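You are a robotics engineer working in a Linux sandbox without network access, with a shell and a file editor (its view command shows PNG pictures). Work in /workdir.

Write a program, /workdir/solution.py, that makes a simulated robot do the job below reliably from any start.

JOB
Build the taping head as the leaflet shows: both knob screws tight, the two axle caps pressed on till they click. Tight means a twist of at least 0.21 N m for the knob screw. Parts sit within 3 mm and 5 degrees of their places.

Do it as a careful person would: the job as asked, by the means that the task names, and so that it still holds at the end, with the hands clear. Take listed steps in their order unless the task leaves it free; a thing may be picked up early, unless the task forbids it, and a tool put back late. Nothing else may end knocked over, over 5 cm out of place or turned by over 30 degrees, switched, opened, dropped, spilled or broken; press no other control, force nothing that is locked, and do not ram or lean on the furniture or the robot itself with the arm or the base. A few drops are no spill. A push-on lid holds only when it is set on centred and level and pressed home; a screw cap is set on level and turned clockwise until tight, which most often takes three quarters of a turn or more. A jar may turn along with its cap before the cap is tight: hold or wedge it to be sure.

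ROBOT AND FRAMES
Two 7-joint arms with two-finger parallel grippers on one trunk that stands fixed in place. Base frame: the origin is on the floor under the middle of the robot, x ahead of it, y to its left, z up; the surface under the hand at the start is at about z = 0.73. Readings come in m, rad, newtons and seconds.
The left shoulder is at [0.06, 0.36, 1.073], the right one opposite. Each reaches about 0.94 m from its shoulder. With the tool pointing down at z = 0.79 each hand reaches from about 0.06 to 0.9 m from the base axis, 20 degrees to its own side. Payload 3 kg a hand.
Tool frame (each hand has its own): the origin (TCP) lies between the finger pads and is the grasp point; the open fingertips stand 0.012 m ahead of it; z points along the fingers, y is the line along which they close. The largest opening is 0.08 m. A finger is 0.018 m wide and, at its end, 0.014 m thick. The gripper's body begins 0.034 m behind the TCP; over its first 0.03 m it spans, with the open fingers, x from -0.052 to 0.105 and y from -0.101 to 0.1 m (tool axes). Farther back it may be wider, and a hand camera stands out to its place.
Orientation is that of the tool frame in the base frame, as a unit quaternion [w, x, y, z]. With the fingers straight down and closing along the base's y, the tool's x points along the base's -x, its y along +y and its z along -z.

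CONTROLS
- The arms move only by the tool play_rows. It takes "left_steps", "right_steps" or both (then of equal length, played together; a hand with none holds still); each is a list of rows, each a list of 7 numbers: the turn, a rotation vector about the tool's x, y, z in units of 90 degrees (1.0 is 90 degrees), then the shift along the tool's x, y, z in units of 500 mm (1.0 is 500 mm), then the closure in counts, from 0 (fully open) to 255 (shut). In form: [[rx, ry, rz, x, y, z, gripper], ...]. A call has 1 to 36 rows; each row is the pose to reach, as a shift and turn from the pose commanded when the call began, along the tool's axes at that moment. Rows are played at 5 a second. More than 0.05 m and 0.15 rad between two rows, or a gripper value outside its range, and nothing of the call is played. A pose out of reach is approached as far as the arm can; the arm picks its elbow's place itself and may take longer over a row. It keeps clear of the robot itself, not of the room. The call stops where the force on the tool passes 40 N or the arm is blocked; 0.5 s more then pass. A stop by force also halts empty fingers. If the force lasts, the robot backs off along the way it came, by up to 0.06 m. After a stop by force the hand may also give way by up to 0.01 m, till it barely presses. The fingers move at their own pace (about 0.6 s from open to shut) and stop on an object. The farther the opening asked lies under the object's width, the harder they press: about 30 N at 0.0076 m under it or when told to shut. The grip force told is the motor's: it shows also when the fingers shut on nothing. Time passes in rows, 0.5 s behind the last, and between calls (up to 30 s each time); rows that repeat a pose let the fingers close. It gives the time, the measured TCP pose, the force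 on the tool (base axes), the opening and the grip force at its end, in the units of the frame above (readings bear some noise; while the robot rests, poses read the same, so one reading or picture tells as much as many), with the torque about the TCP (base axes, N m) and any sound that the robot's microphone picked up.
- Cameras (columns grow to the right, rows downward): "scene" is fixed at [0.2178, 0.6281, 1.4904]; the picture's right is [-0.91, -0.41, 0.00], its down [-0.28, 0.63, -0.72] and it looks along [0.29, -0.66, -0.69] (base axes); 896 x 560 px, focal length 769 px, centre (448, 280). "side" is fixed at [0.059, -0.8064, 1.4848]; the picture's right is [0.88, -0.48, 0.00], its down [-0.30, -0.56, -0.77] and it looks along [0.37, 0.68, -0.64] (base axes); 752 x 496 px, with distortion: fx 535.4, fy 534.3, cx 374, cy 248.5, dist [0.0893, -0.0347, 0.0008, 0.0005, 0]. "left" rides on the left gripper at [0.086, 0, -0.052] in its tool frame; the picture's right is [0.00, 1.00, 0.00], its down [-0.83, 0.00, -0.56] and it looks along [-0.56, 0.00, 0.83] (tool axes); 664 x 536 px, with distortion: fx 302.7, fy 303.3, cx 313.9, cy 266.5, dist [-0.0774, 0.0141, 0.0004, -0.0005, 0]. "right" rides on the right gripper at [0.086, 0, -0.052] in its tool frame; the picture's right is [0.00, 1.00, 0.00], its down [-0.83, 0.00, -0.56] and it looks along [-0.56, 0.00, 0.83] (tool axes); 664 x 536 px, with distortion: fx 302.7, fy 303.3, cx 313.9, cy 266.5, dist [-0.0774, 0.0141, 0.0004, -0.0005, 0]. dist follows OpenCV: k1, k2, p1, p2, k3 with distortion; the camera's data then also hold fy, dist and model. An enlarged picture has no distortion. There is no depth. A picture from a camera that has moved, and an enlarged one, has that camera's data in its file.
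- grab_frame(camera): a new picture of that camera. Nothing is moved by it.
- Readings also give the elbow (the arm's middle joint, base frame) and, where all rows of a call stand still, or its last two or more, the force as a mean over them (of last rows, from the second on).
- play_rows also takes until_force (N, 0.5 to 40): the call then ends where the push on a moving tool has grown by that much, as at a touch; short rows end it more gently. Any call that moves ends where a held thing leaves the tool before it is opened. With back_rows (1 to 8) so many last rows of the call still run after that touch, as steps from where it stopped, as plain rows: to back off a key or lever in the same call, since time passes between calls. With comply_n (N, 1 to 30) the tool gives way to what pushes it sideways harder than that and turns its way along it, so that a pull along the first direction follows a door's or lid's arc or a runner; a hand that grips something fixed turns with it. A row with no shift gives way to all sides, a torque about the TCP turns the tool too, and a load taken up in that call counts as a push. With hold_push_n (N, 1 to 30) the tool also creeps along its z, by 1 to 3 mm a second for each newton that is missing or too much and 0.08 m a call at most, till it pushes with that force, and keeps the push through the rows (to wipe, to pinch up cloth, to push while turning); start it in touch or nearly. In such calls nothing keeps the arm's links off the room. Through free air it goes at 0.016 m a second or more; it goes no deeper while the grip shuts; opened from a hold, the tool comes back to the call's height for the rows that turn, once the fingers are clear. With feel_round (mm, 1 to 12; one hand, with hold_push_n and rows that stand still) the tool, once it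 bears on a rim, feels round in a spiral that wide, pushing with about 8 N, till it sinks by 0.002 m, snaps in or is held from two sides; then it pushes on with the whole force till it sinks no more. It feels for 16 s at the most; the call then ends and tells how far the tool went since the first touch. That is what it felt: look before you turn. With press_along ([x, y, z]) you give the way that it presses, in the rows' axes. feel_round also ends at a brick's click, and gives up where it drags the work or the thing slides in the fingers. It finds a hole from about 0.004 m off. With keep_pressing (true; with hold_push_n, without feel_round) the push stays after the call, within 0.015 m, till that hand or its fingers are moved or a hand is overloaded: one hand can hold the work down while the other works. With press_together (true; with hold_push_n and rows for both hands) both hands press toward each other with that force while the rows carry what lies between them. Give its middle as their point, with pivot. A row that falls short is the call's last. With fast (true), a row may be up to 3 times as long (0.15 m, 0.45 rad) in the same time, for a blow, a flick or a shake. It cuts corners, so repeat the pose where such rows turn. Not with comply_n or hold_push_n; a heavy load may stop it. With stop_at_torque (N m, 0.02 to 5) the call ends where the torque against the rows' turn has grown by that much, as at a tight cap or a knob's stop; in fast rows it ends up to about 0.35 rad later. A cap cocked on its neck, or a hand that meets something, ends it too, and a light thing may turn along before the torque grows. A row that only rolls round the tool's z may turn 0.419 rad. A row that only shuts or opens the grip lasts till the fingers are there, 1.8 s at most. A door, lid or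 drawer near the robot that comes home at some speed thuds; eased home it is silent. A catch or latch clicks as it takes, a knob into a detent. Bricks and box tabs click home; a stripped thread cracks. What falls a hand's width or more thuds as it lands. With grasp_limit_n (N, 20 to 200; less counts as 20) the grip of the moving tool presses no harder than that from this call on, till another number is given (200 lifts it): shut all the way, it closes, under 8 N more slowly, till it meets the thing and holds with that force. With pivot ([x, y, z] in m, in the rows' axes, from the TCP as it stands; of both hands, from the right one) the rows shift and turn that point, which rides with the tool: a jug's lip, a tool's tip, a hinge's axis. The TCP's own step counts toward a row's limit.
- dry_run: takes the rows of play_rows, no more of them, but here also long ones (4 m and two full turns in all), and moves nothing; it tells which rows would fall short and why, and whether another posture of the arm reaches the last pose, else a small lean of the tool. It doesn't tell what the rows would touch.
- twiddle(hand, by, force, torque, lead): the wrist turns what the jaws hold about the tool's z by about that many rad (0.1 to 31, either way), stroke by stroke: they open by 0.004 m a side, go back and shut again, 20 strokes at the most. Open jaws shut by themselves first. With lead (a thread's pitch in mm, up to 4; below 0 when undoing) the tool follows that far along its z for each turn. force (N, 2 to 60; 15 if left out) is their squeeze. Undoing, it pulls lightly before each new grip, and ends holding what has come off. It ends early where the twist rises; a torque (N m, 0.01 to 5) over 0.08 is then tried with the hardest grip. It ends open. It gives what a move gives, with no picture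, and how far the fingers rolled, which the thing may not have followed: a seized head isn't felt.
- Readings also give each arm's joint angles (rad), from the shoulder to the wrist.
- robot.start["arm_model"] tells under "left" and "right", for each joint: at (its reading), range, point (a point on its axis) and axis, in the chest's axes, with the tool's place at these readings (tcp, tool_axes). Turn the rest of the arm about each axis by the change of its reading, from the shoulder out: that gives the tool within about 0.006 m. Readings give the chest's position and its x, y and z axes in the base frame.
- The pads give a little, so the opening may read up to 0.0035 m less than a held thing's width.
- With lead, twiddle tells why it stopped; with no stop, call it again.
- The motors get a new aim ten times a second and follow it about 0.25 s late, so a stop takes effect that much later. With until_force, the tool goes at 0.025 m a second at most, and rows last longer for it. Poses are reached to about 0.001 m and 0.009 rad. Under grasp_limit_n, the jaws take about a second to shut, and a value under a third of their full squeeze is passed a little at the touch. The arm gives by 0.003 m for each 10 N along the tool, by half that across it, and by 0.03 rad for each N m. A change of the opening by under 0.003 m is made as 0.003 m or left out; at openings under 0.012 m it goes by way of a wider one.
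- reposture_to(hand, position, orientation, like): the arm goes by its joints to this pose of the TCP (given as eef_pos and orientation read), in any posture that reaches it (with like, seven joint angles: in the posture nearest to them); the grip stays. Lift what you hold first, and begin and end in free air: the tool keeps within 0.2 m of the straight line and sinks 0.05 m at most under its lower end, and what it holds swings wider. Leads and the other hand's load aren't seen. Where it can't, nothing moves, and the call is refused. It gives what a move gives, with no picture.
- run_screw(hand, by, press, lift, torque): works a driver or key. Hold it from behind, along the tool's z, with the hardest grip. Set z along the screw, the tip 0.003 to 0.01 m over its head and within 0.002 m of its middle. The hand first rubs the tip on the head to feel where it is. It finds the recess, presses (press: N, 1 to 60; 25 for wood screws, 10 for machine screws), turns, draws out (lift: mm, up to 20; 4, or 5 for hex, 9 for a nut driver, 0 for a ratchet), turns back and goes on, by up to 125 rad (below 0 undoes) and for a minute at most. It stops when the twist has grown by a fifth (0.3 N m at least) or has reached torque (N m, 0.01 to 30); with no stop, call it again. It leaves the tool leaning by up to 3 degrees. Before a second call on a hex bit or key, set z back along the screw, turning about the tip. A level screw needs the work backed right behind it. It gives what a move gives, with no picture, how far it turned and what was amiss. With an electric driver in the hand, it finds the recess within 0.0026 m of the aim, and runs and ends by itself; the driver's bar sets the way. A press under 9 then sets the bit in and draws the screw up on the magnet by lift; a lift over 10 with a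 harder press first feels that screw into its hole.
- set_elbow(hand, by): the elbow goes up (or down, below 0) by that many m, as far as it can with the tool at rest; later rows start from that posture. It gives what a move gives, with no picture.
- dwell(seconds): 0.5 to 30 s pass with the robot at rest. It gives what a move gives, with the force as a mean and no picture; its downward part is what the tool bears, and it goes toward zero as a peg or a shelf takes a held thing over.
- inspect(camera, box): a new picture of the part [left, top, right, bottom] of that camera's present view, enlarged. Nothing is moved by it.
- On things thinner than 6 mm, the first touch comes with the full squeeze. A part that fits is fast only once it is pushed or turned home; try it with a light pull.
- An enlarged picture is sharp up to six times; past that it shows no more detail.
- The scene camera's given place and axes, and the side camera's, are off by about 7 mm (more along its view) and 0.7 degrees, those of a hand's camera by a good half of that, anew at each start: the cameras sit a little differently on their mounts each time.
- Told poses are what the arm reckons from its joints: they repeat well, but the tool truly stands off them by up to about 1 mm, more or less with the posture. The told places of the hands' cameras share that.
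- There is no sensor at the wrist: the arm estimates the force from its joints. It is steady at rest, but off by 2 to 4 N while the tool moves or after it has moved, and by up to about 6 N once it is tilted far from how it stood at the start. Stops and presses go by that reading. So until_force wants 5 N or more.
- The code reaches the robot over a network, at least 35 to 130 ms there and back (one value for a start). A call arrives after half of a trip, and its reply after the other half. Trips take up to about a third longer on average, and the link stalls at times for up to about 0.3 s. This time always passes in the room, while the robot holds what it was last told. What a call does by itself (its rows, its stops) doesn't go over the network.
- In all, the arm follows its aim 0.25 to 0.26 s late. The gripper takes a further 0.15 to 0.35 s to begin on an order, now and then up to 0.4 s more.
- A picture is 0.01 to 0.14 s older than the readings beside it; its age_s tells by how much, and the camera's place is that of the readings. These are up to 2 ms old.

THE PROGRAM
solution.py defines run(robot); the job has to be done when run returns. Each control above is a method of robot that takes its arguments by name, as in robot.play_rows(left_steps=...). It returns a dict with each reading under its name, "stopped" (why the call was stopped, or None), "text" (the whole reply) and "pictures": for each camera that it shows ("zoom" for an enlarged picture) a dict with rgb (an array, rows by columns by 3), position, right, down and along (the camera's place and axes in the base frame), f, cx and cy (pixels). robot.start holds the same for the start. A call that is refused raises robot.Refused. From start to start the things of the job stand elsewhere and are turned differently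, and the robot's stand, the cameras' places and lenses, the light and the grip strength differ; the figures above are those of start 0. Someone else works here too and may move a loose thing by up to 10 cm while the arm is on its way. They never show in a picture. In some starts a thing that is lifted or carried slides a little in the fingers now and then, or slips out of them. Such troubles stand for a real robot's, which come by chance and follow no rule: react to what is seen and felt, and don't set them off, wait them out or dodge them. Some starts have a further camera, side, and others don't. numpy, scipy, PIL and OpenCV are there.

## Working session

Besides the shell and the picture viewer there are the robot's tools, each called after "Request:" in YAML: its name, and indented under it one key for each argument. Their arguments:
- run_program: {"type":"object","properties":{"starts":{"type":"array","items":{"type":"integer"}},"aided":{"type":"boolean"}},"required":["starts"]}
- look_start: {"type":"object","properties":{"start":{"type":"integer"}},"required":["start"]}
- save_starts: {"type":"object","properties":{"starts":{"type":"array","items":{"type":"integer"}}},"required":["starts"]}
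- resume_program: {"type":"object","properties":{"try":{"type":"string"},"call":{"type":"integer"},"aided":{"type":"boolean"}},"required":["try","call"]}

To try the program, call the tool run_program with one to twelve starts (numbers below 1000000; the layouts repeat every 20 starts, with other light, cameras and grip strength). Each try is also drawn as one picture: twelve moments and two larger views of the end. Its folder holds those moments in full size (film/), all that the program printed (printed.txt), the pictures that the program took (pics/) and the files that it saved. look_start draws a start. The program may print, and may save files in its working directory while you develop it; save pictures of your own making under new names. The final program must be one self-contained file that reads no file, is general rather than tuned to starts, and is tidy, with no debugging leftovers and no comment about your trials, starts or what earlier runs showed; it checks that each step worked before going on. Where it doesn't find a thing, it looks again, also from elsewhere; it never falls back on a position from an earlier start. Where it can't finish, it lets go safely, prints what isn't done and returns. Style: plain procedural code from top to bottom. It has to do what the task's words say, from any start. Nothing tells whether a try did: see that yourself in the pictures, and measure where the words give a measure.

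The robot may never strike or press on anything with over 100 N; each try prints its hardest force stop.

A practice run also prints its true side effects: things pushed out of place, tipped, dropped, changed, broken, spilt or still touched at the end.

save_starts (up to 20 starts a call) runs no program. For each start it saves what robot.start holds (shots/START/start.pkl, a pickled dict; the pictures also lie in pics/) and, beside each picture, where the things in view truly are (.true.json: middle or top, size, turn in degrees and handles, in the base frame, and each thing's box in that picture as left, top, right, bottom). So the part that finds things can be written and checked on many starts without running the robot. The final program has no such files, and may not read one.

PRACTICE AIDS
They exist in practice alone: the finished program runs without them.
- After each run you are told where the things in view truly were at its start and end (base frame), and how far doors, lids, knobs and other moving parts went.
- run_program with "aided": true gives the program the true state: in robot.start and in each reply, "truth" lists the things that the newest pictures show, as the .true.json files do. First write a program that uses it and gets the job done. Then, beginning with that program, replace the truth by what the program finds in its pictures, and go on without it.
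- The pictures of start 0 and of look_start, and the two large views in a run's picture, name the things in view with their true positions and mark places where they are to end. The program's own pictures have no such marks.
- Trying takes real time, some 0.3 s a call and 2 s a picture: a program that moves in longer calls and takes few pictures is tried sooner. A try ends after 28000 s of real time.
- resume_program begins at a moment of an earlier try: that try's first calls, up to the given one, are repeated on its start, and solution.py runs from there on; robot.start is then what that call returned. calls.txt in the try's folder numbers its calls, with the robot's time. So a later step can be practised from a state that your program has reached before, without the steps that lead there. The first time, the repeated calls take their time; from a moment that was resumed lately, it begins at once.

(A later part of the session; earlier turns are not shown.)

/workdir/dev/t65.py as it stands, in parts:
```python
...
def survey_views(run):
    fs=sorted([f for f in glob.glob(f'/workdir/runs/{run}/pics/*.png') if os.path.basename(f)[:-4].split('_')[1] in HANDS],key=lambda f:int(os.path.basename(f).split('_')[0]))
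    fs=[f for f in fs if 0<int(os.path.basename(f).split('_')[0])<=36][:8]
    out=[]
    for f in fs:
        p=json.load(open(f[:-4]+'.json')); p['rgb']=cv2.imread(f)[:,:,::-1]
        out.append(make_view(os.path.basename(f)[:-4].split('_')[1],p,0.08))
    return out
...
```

View /workdir/runs/053_start240/film.png

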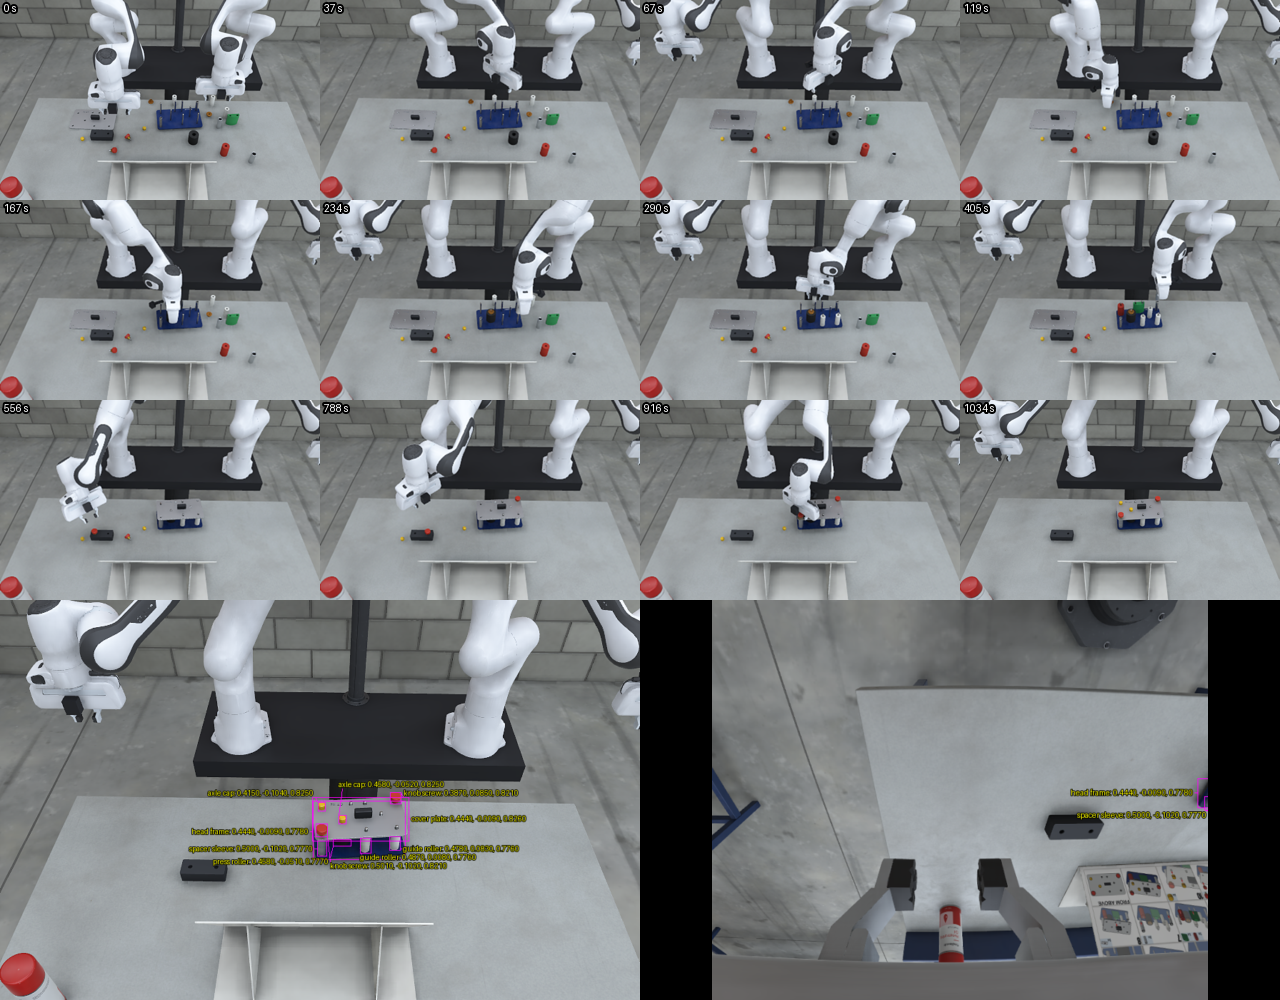

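```bash
cd /workdir/runs; for d in 053*; do echo "$d: printed=$(wc -c < $d/printed.txt) twiddles=$(grep -c twiddle $d/calls.txt) dwell=$(grep -c dwell $d/calls.txt)"; done; ls 053_start240/film; ls 053_start240/pics/*.png | wc -l; ls 053_start240/pics/*.png | sort -V | tail -8; ls 053_start240
```

```text
053_start230: printed=0 twiddles=8 dwell=0
053_start231: printed=0 twiddles=8 dwell=3
053_start232: printed=0 twiddles=9 dwell=0
053_start233: printed=0 twiddles=8 dwell=0
053_start234: printed=0 twiddles=9 dwell=0
053_start235: printed=0 twiddles=8 dwell=0
053_start236: printed=0 twiddles=8 dwell=3
053_start237: printed=0 twiddles=8 dwell=2
053_start238: printed=0 twiddles=8 dwell=0
053_start239: printed=0 twiddles=8 dwell=0
053_start240: printed=0 twiddles=8 dwell=0
053_start241: printed=0 twiddles=8 dwell=0
00_0s.png
01_37s.png
02_67s.png
03_119s.png
04_167s.png
05_234s.png
06_290s.png
07_405s.png
08_556s.png
09_788s.png
10_916s.png
11_1034s.png
185
053_start240/pics/619_zoom.png
053_start240/pics/621_zoom.png
053_start240/pics/630_zoom.png
053_start240/pics/631_zoom.png
053_start240/pics/633_zoom.png
053_start240/pics/634_zoom.png
053_start240/pics/640_zoom.png
053_start240/pics/641_zoom.png
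calls.txt
film
film.png
pics
printed.txt
solution.py
```

```bash
cd /workdir/runs; python - <<'E'
import cv2,glob,numpy as np,os
def L(run): return sorted(glob.glob(f'{run}/pics/*.png'),key=lambda f:int(os.path.basename(f).split('_')[0]))
a=L('053_start240'); b=L('053_start233')
fs=[a[-1],a[-2],a[-5],a[-6]]+sorted(glob.glob('053_start233/film/*'))[4:6]+[b[-2],b[-6]]
ims=[]
for f in fs:
    im=cv2.imread(f)
    if 'film' in f: h,w=im.shape[:2]; im=im[int(h*.35):int(h*.85),int(w*.35):int(w*.8)]
    im=cv2.resize(im,(400,320)); cv2.putText(im,f[9:12]+' '+os.path.basename(f),(4,14),0,.5,(0,255,255)); ims.append(im)
cv2.imwrite('/tmp/v.png',np.vstack([np.hstack(ims[:4]),np.hstack(ims[4:])]))
E
for s in 231 236 237; do grep dwell 053_start$s/calls.txt | tr '\n' ';'; echo; done
```

```text
158 230.1 s dwell;323 472.9 s dwell;384 574.9 s dwell;
296 381.2 s dwell;381 495.4 s dwell;660 1133.1 s dwell;
78 129.1 s dwell;133 202.6 s dwell;
```

View /tmp/v.png

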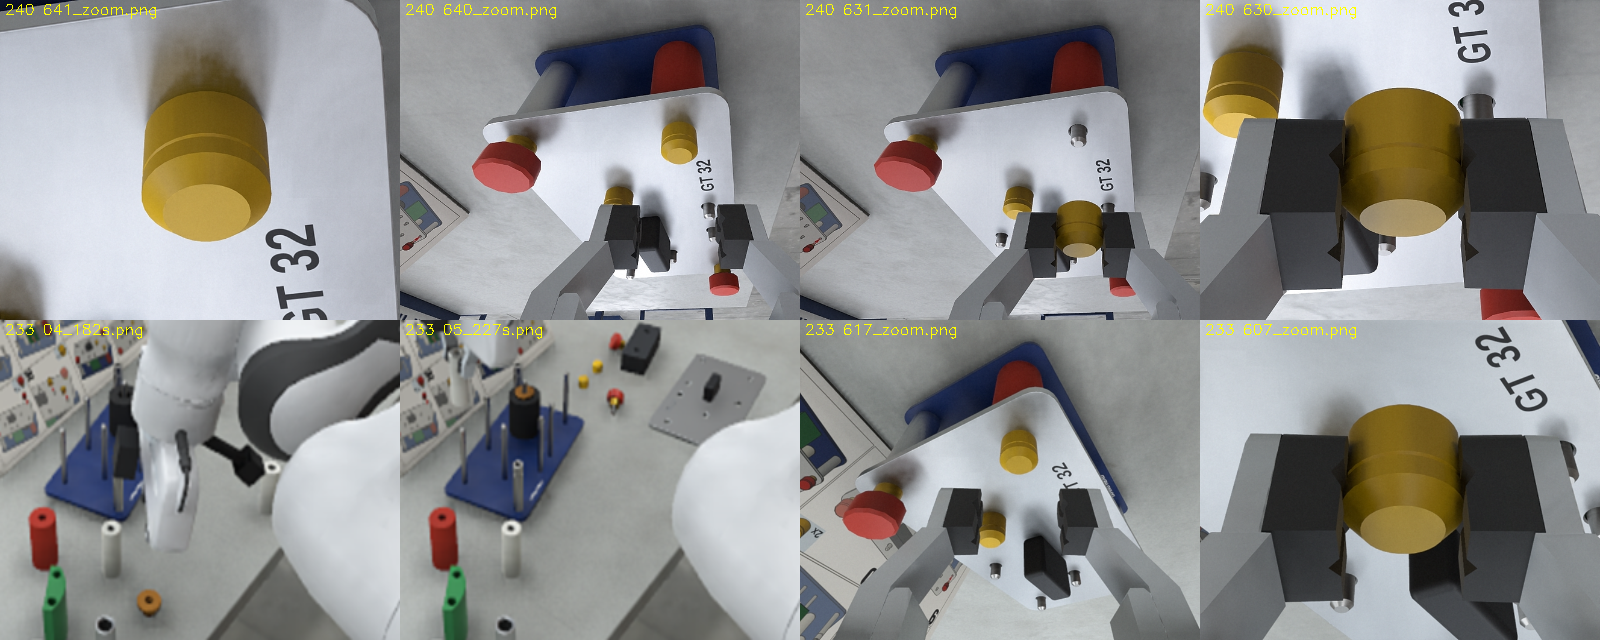

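Request:
run_program:
  starts: [242,243,244,245,246,247,248,249,262,263,267,257]

```text
start 242: the program ran to its end; ended at 1321 s after 716 calls; force stops 1, the hardest at 40 N; side effects: none; picture: runs/054_start242/film.png
truly, at the start (base frame, m): head frame middle [0.401, -0.082, 0.778], turned -87.0 degrees; spacer sleeve middle [0.511, -0.221, 0.764], turned -172.0 degrees; spacer sleeve middle [0.56, 0.13, 0.764], turned -13.0 degrees; guide roller middle [0.41, 0.148, 0.763], turned -124.0 degrees; guide roller middle [0.539, -0.021, 0.763], turned -128.0 degrees; guide roller middle [0.254, 0.141, 0.763], turned -73.0 degrees; wiper roller middle [0.265, 0.228, 0.763], turned -46.0 degrees; press roller middle [0.466, 0.238, 0.758], turned 113.0 degrees; flanged bush middle [0.482, 0.104, 0.739], turned 131.0 degrees; flanged bush middle [0.288, 0.091, 0.739], turned -80.0 degrees; tape chute middle [0.267, -0.051, 0.763], turned -104.0 degrees; cover plate middle [0.311, -0.401, 0.746], turned -97.0 degrees; knob screw middle [0.539, -0.16, 0.74], turned 59.0 degrees; knob screw middle [0.438, -0.267, 0.74], turned -169.0 degrees; axle cap middle [0.522, -0.31, 0.738], turned -166.0 degrees; axle cap middle [0.411, -0.552, 0.738], turned -36.0 degrees
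truly, at the end (base frame, m): head frame middle [0.4, -0.082, 0.778], turned -87.0 degrees; spacer sleeve middle [0.453, -0.178, 0.777], turned 155.0 degrees; spacer sleeve middle [0.346, 0.013, 0.777], turned -63.0 degrees; guide roller middle [0.437, 0.008, 0.776], turned -129.0 degrees; guide roller middle [0.443, -0.068, 0.776], turned -77.0 degrees; guide roller middle [0.391, -0.027, 0.776], turned -166.0 degrees; wiper roller middle [0.367, -0.176, 0.776], turned -10.0 degrees; press roller middle [0.412, -0.126, 0.777], turned 105.0 degrees; flanged bush middle [0.412, -0.125, 0.752], turned -173.0 degrees; flanged bush middle [0.412, -0.126, 0.801], turned -89.0 degrees; tape chute middle [0.355, -0.083, 0.776], turned -87.0 degrees; cover plate middle [0.4, -0.082, 0.826], turned -86.0 degrees; knob screw middle [0.346, 0.013, 0.821], turned 150.0 degrees; knob screw middle [0.454, -0.177, 0.821], turned -59.0 degrees; axle cap middle [0.412, -0.125, 0.825], turned -144.0 degrees; axle cap middle [0.367, -0.176, 0.825], turned 17.0 degrees

start 243: the program ran to its end; ended at 1344 s after 763 calls; force stops 0; side effects: none; picture: runs/054_start243/film.png
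truly, at the start (base frame, m): head frame middle [0.65, -0.05, 0.778], turned -90.0 degrees; spacer sleeve middle [0.782, 0.264, 0.764], turned -68.0 degrees; spacer sleeve middle [0.728, 0.175, 0.764], turned 151.0 degrees; guide roller middle [0.639, 0.257, 0.763], turned 127.0 degrees; guide roller middle [0.534, 0.052, 0.763], turned -9.0 degrees; guide roller middle [0.581, 0.185, 0.763], turned -4.0 degrees; wiper roller middle [0.576, 0.109, 0.763], turned -162.0 degrees; press roller middle [0.553, 0.272, 0.758], turned -41.0 degrees; flanged bush middle [0.711, 0.392, 0.739], turned 153.0 degrees; flanged bush middle [0.63, 0.207, 0.739], turned -94.0 degrees; tape chute middle [0.68, 0.105, 0.763], turned 10.0 degrees; cover plate middle [0.601, -0.326, 0.746], turned -90.0 degrees; knob screw middle [0.537, -0.046, 0.74], turned 179.0 degrees; knob screw middle [0.745, -0.118, 0.74], turned -90.0 degrees; axle cap middle [0.829, -0.217, 0.738], turned -50.0 degrees; axle cap middle [0.502, -0.315, 0.738], turned -44.0 degrees
truly, at the end (base frame, m): head frame middle [0.649, -0.05, 0.778], turned -90.0 degrees; spacer sleeve middle [0.698, -0.148, 0.777], turned -83.0 degrees; spacer sleeve middle [0.601, 0.048, 0.777], turned 144.0 degrees; guide roller middle [0.691, 0.037, 0.776], turned 100.0 degrees; guide roller middle [0.693, -0.038, 0.776], turned 56.0 degrees; guide roller middle [0.644, 0.005, 0.776], turned -55.0 degrees; wiper roller middle [0.611, -0.142, 0.776], turned 179.0 degrees; press roller middle [0.659, -0.094, 0.777], turned -158.0 degrees; flanged bush middle [0.659, -0.094, 0.752], turned 101.0 degrees; flanged bush middle [0.659, -0.094, 0.801], turned 172.0 degrees; tape chute middle [0.605, -0.049, 0.776], turned -90.0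 degrees; cover plate middle [0.649, -0.051, 0.826], turned -90.0 degrees; knob screw middle [0.697, -0.148, 0.821], turned -15.0 degrees; knob screw middle [0.601, 0.048, 0.821], turned -171.0 degrees; axle cap middle [0.611, -0.142, 0.825], turned 15.0 degrees; axle cap middle [0.659, -0.094, 0.825], turned -30.0 degrees

start 244: the program ran to its end; ended at 1960 s after 1084 calls; force stops 0; side effects: none; picture: runs/054_start244/film.png
truly, at the start (base frame, m): head frame middle [0.585, -0.044, 0.778], turned 82.0 degrees; spacer sleeve middle [0.529, 0.116, 0.764], turned 45.0 degrees; spacer sleeve middle [0.397, 0.321, 0.764], turned 113.0 degrees; guide roller middle [0.372, 0.223, 0.763], turned 67.0 degrees; guide roller middle [0.443, -0.155, 0.763], turned -118.0 degrees; guide roller middle [0.527, 0.185, 0.763], turned -168.0 degrees; wiper roller middle [0.608, 0.298, 0.763], turned 139.0 degrees; press roller middle [0.615, 0.217, 0.758], turned -106.0 degrees; flanged bush middle [0.461, 0.155, 0.739], turned -25.0 degrees; flanged bush middle [0.377, 0.108, 0.739], turned -78.0 degrees; tape chute middle [0.453, -0.022, 0.763], turned -51.0 degrees; cover plate middle [0.441, -0.349, 0.746], turned -89.0 degrees; knob screw middle [0.387, -0.168, 0.74], turned 58.0 degrees; knob screw middle [0.673, -0.372, 0.74], turned -39.0 degrees; axle cap middle [0.428, 0.052, 0.738], turned -136.0 degrees; axle cap middle [0.379, -0.056, 0.738], turned -148.0 degrees
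truly, at the end (base frame, m): head frame middle [0.585, -0.044, 0.778], turned 82.0 degrees; spacer sleeve middle [0.619, -0.149, 0.777], turned 28.0 degrees; spacer sleeve middle [0.552, 0.059, 0.777], turned 104.0 degrees; guide roller middle [0.54, -0.051, 0.776], turned 37.0 degrees; guide roller middle [0.583, -0.101, 0.776], turned -77.0 degrees; guide roller middle [0.531, -0.126, 0.776], turned 167.0 degrees; wiper roller middle [0.635, 0.041, 0.776], turned 53.0 degrees; press roller middle [0.581, 0.0, 0.777], turned 13.0 degrees; flanged bush middle [0.581, 0.0, 0.752], turned -87.0 degrees; flanged bush middle [0.581, 0.0, 0.801], turned -35.0 degrees; tape chute middle [0.629, -0.052, 0.776], turned 82.0 degrees; cover plate middle [0.585, -0.045, 0.826], turned 82.0 degrees; knob screw middle [0.619, -0.148, 0.821], turned 147.0 degrees; knob screw middle [0.551, 0.059, 0.821], turned 8.0 degrees; axle cap middle [0.636, 0.041, 0.825], turned -81.0 degrees; axle cap middle [0.581, 0.0, 0.825], turned -156.0 degrees

start 245: the program ran to its end; ended at 1135 s after 617 calls; force stops 0; side effects: none; picture: runs/054_start245/film.png
truly, at the start (base frame, m): head frame middle [0.56, -0.11, 0.778], turned 87.0 degrees; spacer sleeve middle [0.567, 0.215, 0.764], turned -45.0 degrees; spacer sleeve middle [0.472, 0.141, 0.764], turned 78.0 degrees; guide roller middle [0.399, -0.222, 0.763], turned -106.0 degrees; guide roller middle [0.415, -0.133, 0.763], turned -122.0 degrees; guide roller middle [0.548, 0.075, 0.763], turned 122.0 degrees; wiper roller middle [0.543, 0.135, 0.763], turned -56.0 degrees; press roller middle [0.643, 0.054, 0.758], turned 76.0 degrees; flanged bush middle [0.44, 0.249, 0.739], turned -101.0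 degrees; flanged bush middle [0.459, 0.076, 0.739], turned -57.0 degrees; tape chute middle [0.538, 0.315, 0.763], turned 135.0 degrees; cover plate middle [0.457, -0.408, 0.746], turned -102.0 degrees; knob screw middle [0.701, -0.243, 0.74], turned 12.0 degrees; knob screw middle [0.706, -0.437, 0.74], turned 77.0 degrees; axle cap middle [0.608, -0.272, 0.738], turned 174.0 degrees; axle cap middle [0.669, -0.475, 0.738], turned 69.0 degrees
truly, at the end (base frame, m): head frame middle [0.56, -0.11, 0.778], turned 87.0 degrees; spacer sleeve middle [0.603, -0.21, 0.777], turned -62.0 degrees; spacer sleeve middle [0.516, -0.01, 0.777], turned -53.0 degrees; guide roller middle [0.515, -0.12, 0.776], turned -92.0 degrees; guide roller middle [0.563, -0.166, 0.776], turned -78.0 degrees; guide roller middle [0.513, -0.196, 0.776], turned 99.0 degrees; wiper roller middle [0.602, -0.02, 0.776], turned -88.0 degrees; press roller middle [0.552, -0.066, 0.777], turned 52.0 degrees; flanged bush middle [0.551, -0.066, 0.752], turned -73.0 degrees; flanged bush middle [0.552, -0.066, 0.801], turned -9.0 degrees; tape chute middle [0.604, -0.114, 0.776], turned 87.0 degrees; cover plate middle [0.56, -0.11, 0.826], turned 87.0 degrees; knob screw middle [0.603, -0.21, 0.821], turned -131.0 degrees; knob screw middle [0.516, -0.01, 0.821], turned 153.0 degrees; axle cap middle [0.602, -0.02, 0.825], turned 122.0 degrees; axle cap middle [0.552, -0.066, 0.825], turned 152.0 degrees

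start 246: the program ran to its end; ended at 1093 s after 611 calls; force stops 0; side effects: none; picture: runs/054_start246/film.png
truly, at the start (base frame, m): head frame middle [0.408, -0.049, 0.778], turned -90.0 degrees; spacer sleeve middle [0.565, -0.075, 0.764], turned -133.0 degrees; spacer sleeve middle [0.426, 0.397, 0.764], turned -134.0 degrees; guide roller middle [0.509, 0.227, 0.763], turned -2.0 degrees; guide roller middle [0.551, 0.212, 0.763], turned -93.0 degrees; guide roller middle [0.258, -0.03, 0.763], turned 103.0 degrees; wiper roller middle [0.402, 0.127, 0.763], turned 178.0 degrees; press roller middle [0.292, -0.095, 0.758], turned 174.0 degrees; flanged bush middle [0.46, 0.108, 0.739], turned 127.0 degrees; flanged bush middle [0.356, 0.239, 0.739], turned -128.0 degrees; tape chute middle [0.32, 0.127, 0.763], turned -147.0 degrees; cover plate middle [0.287, -0.312, 0.746], turned -90.0 degrees; knob screw middle [0.469, -0.443, 0.74], turned 26.0 degrees; knob screw middle [0.439, -0.191, 0.74], turned -165.0 degrees; axle cap middle [0.224, -0.167, 0.738], turned -47.0 degrees; axle cap middle [0.557, 0.0, 0.738], turned 114.0 degrees
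truly, at the end (base frame, m): head frame middle [0.407, -0.049, 0.778], turned -90.0 degrees; spacer sleeve middle [0.456, -0.147, 0.777], turned 129.0 degrees; spacer sleeve middle [0.359, 0.048, 0.777], turned 175.0 degrees; guide roller middle [0.449, 0.039, 0.776], turned -44.0 degrees; guide roller middle [0.401, 0.007, 0.776], turned -151.0 degrees; guide roller middle [0.451, -0.037, 0.776], turned 146.0 degrees; wiper roller middle [0.369, -0.141, 0.776], turned 154.0 degrees; press roller middle [0.417, -0.093, 0.777], turned -90.0 degrees; flanged bush middle [0.418, -0.093, 0.752], turned -176.0 degrees; flanged bush middle [0.417, -0.093, 0.801], turned -178.0 degrees; tape chute middle [0.363, -0.047, 0.776], turned -90.0 degrees; cover plate middle [0.408, -0.049, 0.826], turned -90.0 degrees; knob screw middle [0.456, -0.147, 0.821], turned 148.0 degrees; knob screw middle [0.359, 0.049, 0.821], turned -151.0 degrees; axle cap middle [0.37, -0.141, 0.825], turned -19.0 degrees; axle cap middle [0.418, -0.093, 0.825], turned 46.0 degrees

start 247: the program ran to its end; ended at 1080 s after 595 calls; force stops 0; side effects: none; picture: runs/054_start247/film.png
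truly, at the start (base frame, m): head frame middle [0.489, -0.042, 0.778], turned -18.0 degrees; spacer sleeve middle [0.29, 0.155, 0.764], turned 88.0 degrees; spacer sleeve middle [0.503, 0.257, 0.764], turned -4.0 degrees; guide roller middle [0.359, 0.378, 0.763], turned 115.0 degrees; guide roller middle [0.428, 0.204, 0.763], turned 111.0 degrees; guide roller middle [0.342, 0.195, 0.763], turned 99.0 degrees; wiper roller middle [0.573, 0.281, 0.763], turned 48.0 degrees; press roller middle [0.557, 0.115, 0.758], turned 25.0 degrees; flanged bush middle [0.321, -0.072, 0.739], turned -65.0 degrees; flanged bush middle [0.333, 0.144, 0.739], turned -88.0 degrees; tape chute middle [0.403, 0.129, 0.763], turned 129.0 degrees; cover plate middle [0.383, -0.408, 0.746], turned 104.0 degrees; knob screw middle [0.593, -0.286, 0.74], turned 136.0 degrees; knob screw middle [0.591, -0.381, 0.74], turned -160.0 degrees; axle cap middle [0.584, -0.203, 0.738], turned -63.0 degrees; axle cap middle [0.323, -0.177, 0.738], turned 113.0 degrees
truly, at the end (base frame, m): head frame middle [0.489, -0.042, 0.778], turned -18.0 degrees; spacer sleeve middle [0.597, -0.028, 0.777], turned 121.0 degrees; spacer sleeve middle [0.38, -0.057, 0.777], turned -43.0 degrees; guide roller middle [0.434, -0.031, 0.776], turned 36.0 degrees; guide roller middle [0.418, 0.025, 0.776], turned 95.0 degrees; guide roller middle [0.491, 0.003, 0.776], turned 91.0 degrees; wiper roller middle [0.565, -0.107, 0.776], turned 4.0 degrees; press roller middle [0.534, -0.047, 0.777], turned -10.0 degrees; flanged bush middle [0.534, -0.047, 0.752], turned -17.0 degrees; flanged bush middle [0.534, -0.047, 0.801], turned -38.0 degrees; tape chute middle [0.473, -0.084, 0.776], turned -18.0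 degrees; cover plate middle [0.489, -0.042, 0.826], turned -18.0 degrees; knob screw middle [0.381, -0.057, 0.821], turned 173.0 degrees; knob screw middle [0.597, -0.027, 0.821], turned -23.0 degrees; axle cap middle [0.534, -0.046, 0.825], turned -82.0 degrees; axle cap middle [0.564, -0.107, 0.825], turned 111.0 degrees

start 248: the program ran to its end; ended at 1098 s after 639 calls; force stops 2, the hardest at 40 N; side effects: none; picture: runs/054_start248/film.png
truly, at the start (base frame, m): head frame middle [0.382, -0.18, 0.778], turned -87.0 degrees; spacer sleeve middle [0.466, 0.079, 0.764], turned -73.0 degrees; spacer sleeve middle [0.516, 0.026, 0.764], turned -171.0 degrees; guide roller middle [0.51, -0.26, 0.763], turned 22.0 degrees; guide roller middle [0.598, 0.15, 0.763], turned -156.0 degrees; guide roller middle [0.529, -0.159, 0.763], turned -42.0 degrees; wiper roller middle [0.32, 0.221, 0.763], turned 1.0 degrees; press roller middle [0.306, 0.037, 0.758], turned 2.0 degrees; flanged bush middle [0.435, 0.014, 0.739], turned 37.0 degrees; flanged bush middle [0.241, 0.115, 0.739], turned -81.0 degrees; tape chute middle [0.269, -0.037, 0.763], turned 79.0 degrees; cover plate middle [0.307, -0.54, 0.746], turned 94.0 degrees; knob screw middle [0.423, -0.471, 0.74], turned -13.0 degrees; knob screw middle [0.555, -0.474, 0.74], turned -76.0 degrees; axle cap middle [0.522, -0.404, 0.738], turned 39.0 degrees; axle cap middle [0.277, -0.219, 0.738], turned 115.0 degrees
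truly, at the end (base frame, m): head frame middle [0.381, -0.18, 0.778], turned -88.0 degrees; spacer sleeve middle [0.328, -0.085, 0.777], turned -78.0 degrees; spacer sleeve middle [0.434, -0.276, 0.777], turned -171.0 degrees; guide roller middle [0.372, -0.125, 0.776], turned 83.0 degrees; guide roller middle [0.419, -0.091, 0.776], turned 170.0 degrees; guide roller middle [0.424, -0.167, 0.776], turned -18.0 degrees; wiper roller middle [0.347, -0.274, 0.776], turned -111.0 degrees; press roller middle [0.393, -0.224, 0.777], turned -59.0 degrees; flanged bush middle [0.393, -0.224, 0.752], turned 71.0 degrees; flanged bush middle [0.393, -0.224, 0.801], turned -108.0 degrees; tape chute middle [0.336, -0.18, 0.776], turned -88.0 degrees; cover plate middle [0.381, -0.181, 0.826], turned -87.0 degrees; knob screw middle [0.329, -0.085, 0.821], turned -20.0 degrees; knob screw middle [0.433, -0.276, 0.821], turned 83.0 degrees; axle cap middle [0.347, -0.274, 0.825], turned 76.0 degrees; axle cap middle [0.393, -0.224, 0.825], turned -164.0 degrees

start 249: the program ran to its end; ended at 1050 s after 564 calls; force stops 0; side effects: none; picture: runs/054_start249/film.png
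truly, at the start (base frame, m): head frame middle [0.577, -0.087, 0.778], turned -81.0 degrees; spacer sleeve middle [0.601, 0.127, 0.764], turned 52.0 degrees; spacer sleeve middle [0.339, 0.028, 0.764], turned -180.0 degrees; guide roller middle [0.329, 0.173, 0.763], turned -75.0 degrees; guide roller middle [0.461, 0.033, 0.763], turned 83.0 degrees; guide roller middle [0.512, 0.186, 0.763], turned -81.0 degrees; wiper roller middle [0.5, 0.099, 0.763], turned 162.0 degrees; press roller middle [0.381, 0.29, 0.758], turned 44.0 degrees; flanged bush middle [0.403, -0.05, 0.739], turned -73.0 degrees; flanged bush middle [0.384, 0.144, 0.739], turned -104.0 degrees; tape chute middle [0.389, -0.152, 0.763], turned 90.0 degrees; cover plate middle [0.419, -0.411, 0.746], turned -107.0 degrees; knob screw middle [0.602, -0.256, 0.74], turned 107.0 degrees; knob screw middle [0.6, -0.519, 0.74], turned -16.0 degrees; axle cap middle [0.372, -0.23, 0.738], turned -45.0 degrees; axle cap middle [0.648, -0.361, 0.738], turned -118.0 degrees
truly, at the end (base frame, m): head frame middle [0.576, -0.087, 0.778], turned -81.0 degrees; spacer sleeve middle [0.639, -0.176, 0.777], turned 57.0 degrees; spacer sleeve middle [0.513, 0.002, 0.777], turned 167.0 degrees; guide roller middle [0.561, -0.033, 0.776], turned -82.0 degrees; guide roller middle [0.617, -0.069, 0.776], turned 77.0 degrees; guide roller middle [0.603, 0.006, 0.776], turned -92.0 degrees; wiper roller middle [0.553, -0.184, 0.776], turned 146.0 degrees; press roller middle [0.592, -0.129, 0.777], turned 20.0 degrees; flanged bush middle [0.593, -0.129, 0.752], turned -74.0 degrees; flanged bush middle [0.592, -0.129, 0.801], turned 174.0 degrees; tape chute middle [0.532, -0.092, 0.776], turned -81.0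 degrees; cover plate middle [0.576, -0.087, 0.826], turned -81.0 degrees; knob screw middle [0.639, -0.176, 0.821], turned 81.0 degrees; knob screw middle [0.513, 0.002, 0.821], turned 151.0 degrees; axle cap middle [0.553, -0.184, 0.825], turned -40.0 degrees; axle cap middle [0.593, -0.129, 0.825], turned -75.0 degrees

start 262: the program ran to its end; ended at 216 s after 126 calls; force stops 0; side effects: none; picture: runs/054_start262/film.png
truly, at the start (base frame, m): head frame middle [0.401, -0.082, 0.778], turned -87.0 degrees; spacer sleeve middle [0.511, -0.221, 0.764], turned -172.0 degrees; spacer sleeve middle [0.56, 0.13, 0.764], turned -13.0 degrees; guide roller middle [0.41, 0.148, 0.763], turned -124.0 degrees; guide roller middle [0.539, -0.021, 0.763], turned -128.0 degrees; guide roller middle [0.254, 0.141, 0.763], turned -73.0 degrees; wiper roller middle [0.265, 0.228, 0.763], turned -46.0 degrees; press roller middle [0.466, 0.238, 0.758], turned 113.0 degrees; flanged bush middle [0.482, 0.104, 0.739], turned 131.0 degrees; flanged bush middle [0.288, 0.091, 0.739], turned -80.0 degrees; tape chute middle [0.267, -0.051, 0.763], turned -104.0 degrees; cover plate middle [0.311, -0.401, 0.746], turned -97.0 degrees; knob screw middle [0.539, -0.16, 0.74], turned 59.0 degrees; knob screw middle [0.438, -0.267, 0.74], turned -169.0 degrees; axle cap middle [0.522, -0.31, 0.738], turned -166.0 degrees; axle cap middle [0.411, -0.552, 0.738], turned -36.0 degrees
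truly, at the end (base frame, m): head frame middle [0.401, -0.082, 0.778], turned -87.0 degrees; spacer sleeve middle [0.511, -0.221, 0.764], turned -172.0 degrees; spacer sleeve middle [0.56, 0.13, 0.764], turned -13.0 degrees; guide roller middle [0.41, 0.148, 0.763], turned -124.0 degrees; guide roller middle [0.539, -0.021, 0.763], turned -128.0 degrees; guide roller middle [0.254, 0.141, 0.763], turned -73.0 degrees; wiper roller middle [0.265, 0.228, 0.763], turned -46.0 degrees; press roller middle [0.466, 0.238, 0.758], turned 113.0 degrees; flanged bush middle [0.482, 0.104, 0.739], turned 131.0 degrees; flanged bush middle [0.288, 0.091, 0.739], turned -80.0 degrees; tape chute middle [0.267, -0.051, 0.763], turned -104.0 degrees; cover plate middle [0.311, -0.401, 0.746], turned -97.0 degrees; knob screw middle [0.539, -0.16, 0.74], turned 59.0 degrees; knob screw middle [0.438, -0.267, 0.74], turned -169.0 degrees; axle cap middle [0.522, -0.31, 0.738], turned -166.0 degrees; axle cap middle [0.411, -0.552, 0.738], turned -36.0 degrees
Stopped: the axle cap was not found.
Not fitted: lower flanged bush, press roller, upper flanged bush, guide roller, guide roller, guide roller, wiper roller, tape chute, spacer sleeve, spacer sleeve, cover plate, knob screw, knob screw, axle cap, axle cap

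start 263: the program ran to its end; ended at 1424 s after 851 calls; force stops 0; side effects: none; picture: runs/054_start263/film.png
truly, at the start (base frame, m): head frame middle [0.65, -0.05, 0.778], turned -90.0 degrees; spacer sleeve middle [0.782, 0.264, 0.764], turned -68.0 degrees; spacer sleeve middle [0.728, 0.175, 0.764], turned 151.0 degrees; guide roller middle [0.639, 0.257, 0.763], turned 127.0 degrees; guide roller middle [0.534, 0.052, 0.763], turned -9.0 degrees; guide roller middle [0.581, 0.185, 0.763], turned -4.0 degrees; wiper roller middle [0.576, 0.109, 0.763], turned -162.0 degrees; press roller middle [0.553, 0.272, 0.758], turned -41.0 degrees; flanged bush middle [0.711, 0.392, 0.739], turned 153.0 degrees; flanged bush middle [0.63, 0.207, 0.739], turned -94.0 degrees; tape chute middle [0.68, 0.105, 0.763], turned 10.0 degrees; cover plate middle [0.601, -0.327, 0.746], turned -90.0 degrees; knob screw middle [0.537, -0.046, 0.74], turned 179.0 degrees; knob screw middle [0.745, -0.118, 0.74], turned -90.0 degrees; axle cap middle [0.829, -0.217, 0.738], turned -50.0 degrees; axle cap middle [0.502, -0.315, 0.738], turned -44.0 degrees
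truly, at the end (base frame, m): head frame middle [0.65, -0.05, 0.778], turned -90.0 degrees; spacer sleeve middle [0.698, -0.149, 0.777], turned -74.0 degrees; spacer sleeve middle [0.602, 0.048, 0.777], turned 143.0 degrees; guide roller middle [0.694, -0.039, 0.776], turned 108.0 degrees; guide roller middle [0.644, 0.006, 0.776], turned -89.0 degrees; guide roller middle [0.692, 0.037, 0.776], turned -32.0 degrees; wiper roller middle [0.612, -0.142, 0.776], turned -173.0 degrees; press roller middle [0.659, -0.094, 0.777], turned -150.0 degrees; flanged bush middle [0.66, -0.094, 0.752], turned 137.0 degrees; flanged bush middle [0.659, -0.094, 0.801], turned 175.0 degrees; tape chute middle [0.606, -0.048, 0.776], turned -90.0 degrees; cover plate middle [0.65, -0.05, 0.826], turned -90.0 degrees; knob screw middle [0.698, -0.148, 0.821], turned -40.0 degrees; knob screw middle [0.602, 0.048, 0.821], turned 10.0 degrees; axle cap middle [0.612, -0.142, 0.825], turned 104.0 degrees; axle cap middle [0.66, -0.094, 0.825], turned -31.0 degrees

start 267: the program ran to its end; ended at 1086 s after 586 calls; force stops 0; side effects: none; picture: runs/054_start267/film.png
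truly, at the start (base frame, m): head frame middle [0.489, -0.042, 0.778], turned -18.0 degrees; spacer sleeve middle [0.29, 0.155, 0.764], turned 88.0 degrees; spacer sleeve middle [0.503, 0.257, 0.764], turned -4.0 degrees; guide roller middle [0.359, 0.378, 0.763], turned 115.0 degrees; guide roller middle [0.428, 0.204, 0.763], turned 111.0 degrees; guide roller middle [0.342, 0.195, 0.763], turned 99.0 degrees; wiper roller middle [0.573, 0.281, 0.763], turned 48.0 degrees; press roller middle [0.557, 0.115, 0.758], turned 25.0 degrees; flanged bush middle [0.321, -0.072, 0.739], turned -65.0 degrees; flanged bush middle [0.333, 0.144, 0.739], turned -88.0 degrees; tape chute middle [0.403, 0.129, 0.763], turned 129.0 degrees; cover plate middle [0.383, -0.408, 0.746], turned 104.0 degrees; knob screw middle [0.593, -0.286, 0.74], turned 136.0 degrees; knob screw middle [0.591, -0.381, 0.74], turned -160.0 degrees; axle cap middle [0.584, -0.203, 0.738], turned -63.0 degrees; axle cap middle [0.323, -0.177, 0.738], turned 113.0 degrees
truly, at the end (base frame, m): head frame middle [0.489, -0.042, 0.778], turned -18.0 degrees; spacer sleeve middle [0.597, -0.027, 0.777], turned 39.0 degrees; spacer sleeve middle [0.381, -0.058, 0.777], turned -42.0 degrees; guide roller middle [0.434, -0.03, 0.776], turned 32.0 degrees; guide roller middle [0.418, 0.025, 0.776], turned 91.0 degrees; guide roller middle [0.491, 0.003, 0.776], turned 81.0 degrees; wiper roller middle [0.564, -0.107, 0.776], turned 17.0 degrees; press roller middle [0.534, -0.046, 0.777], turned -10.0 degrees; flanged bush middle [0.534, -0.046, 0.752], turned -21.0 degrees; flanged bush middle [0.534, -0.046, 0.801], turned -35.0 degrees; tape chute middle [0.473, -0.084, 0.776], turned -18.0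 degrees; cover plate middle [0.489, -0.043, 0.826], turned -18.0 degrees; knob screw middle [0.597, -0.027, 0.821], turned 137.0 degrees; knob screw middle [0.381, -0.058, 0.821], turned -4.0 degrees; axle cap middle [0.534, -0.046, 0.825], turned -82.0 degrees; axle cap middle [0.565, -0.107, 0.825], turned 113.0 degrees

start 257: the program ran to its end; ended at 1212 s after 665 calls; force stops 0; side effects: none; picture: runs/054_start257/film.png
truly, at the start (base frame, m): head frame middle [0.41, -0.109, 0.778], turned -85.0 degrees; spacer sleeve middle [0.544, -0.155, 0.764], turned 12.0 degrees; spacer sleeve middle [0.504, 0.151, 0.764], turned 2.0 degrees; guide roller middle [0.247, -0.037, 0.763], turned -151.0 degrees; guide roller middle [0.32, 0.32, 0.763], turned -142.0 degrees; guide roller middle [0.263, 0.061, 0.763], turned -73.0 degrees; wiper roller middle [0.549, 0.095, 0.763], turned 50.0 degrees; press roller middle [0.463, 0.224, 0.758], turned -26.0 degrees; flanged bush middle [0.453, 0.099, 0.739], turned -143.0 degrees; flanged bush middle [0.378, 0.166, 0.739], turned -109.0 degrees; tape chute middle [0.253, -0.197, 0.763], turned -127.0 degrees; cover plate middle [0.324, -0.45, 0.746], turned 112.0 degrees; knob screw middle [0.544, -0.435, 0.74], turned 155.0 degrees; knob screw middle [0.452, -0.257, 0.74], turned 163.0 degrees; axle cap middle [0.252, -0.123, 0.738], turned 87.0 degrees; axle cap middle [0.533, -0.085, 0.738], turned 65.0 degrees
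truly, at the end (base frame, m): head frame middle [0.41, -0.11, 0.778], turned -85.0 degrees; spacer sleeve middle [0.466, -0.203, 0.777], turned 66.0 degrees; spacer sleeve middle [0.354, -0.016, 0.777], turned 5.0 degrees; guide roller middle [0.445, -0.018, 0.776], turned 169.0 degrees; guide roller middle [0.399, -0.055, 0.776], turned -115.0 degrees; guide roller middle [0.453, -0.093, 0.776], turned -108.0 degrees; wiper roller middle [0.38, -0.205, 0.776], turned -35.0 degrees; press roller middle [0.424, -0.153, 0.777], turned -29.0 degrees; flanged bush middle [0.424, -0.153, 0.752], turned -115.0 degrees; flanged bush middle [0.424, -0.153, 0.801], turned -135.0 degrees; tape chute middle [0.365, -0.112, 0.776], turned -85.0 degrees; cover plate middle [0.41, -0.11, 0.826], turned -85.0 degrees; knob screw middle [0.354, -0.016, 0.821], turned -2.0 degrees; knob screw middle [0.466, -0.203, 0.821], turned 15.0 degrees; axle cap middle [0.38, -0.205, 0.825], turned 141.0 degrees; axle cap middle [0.424, -0.153, 0.825], turned -4.0 degrees
```

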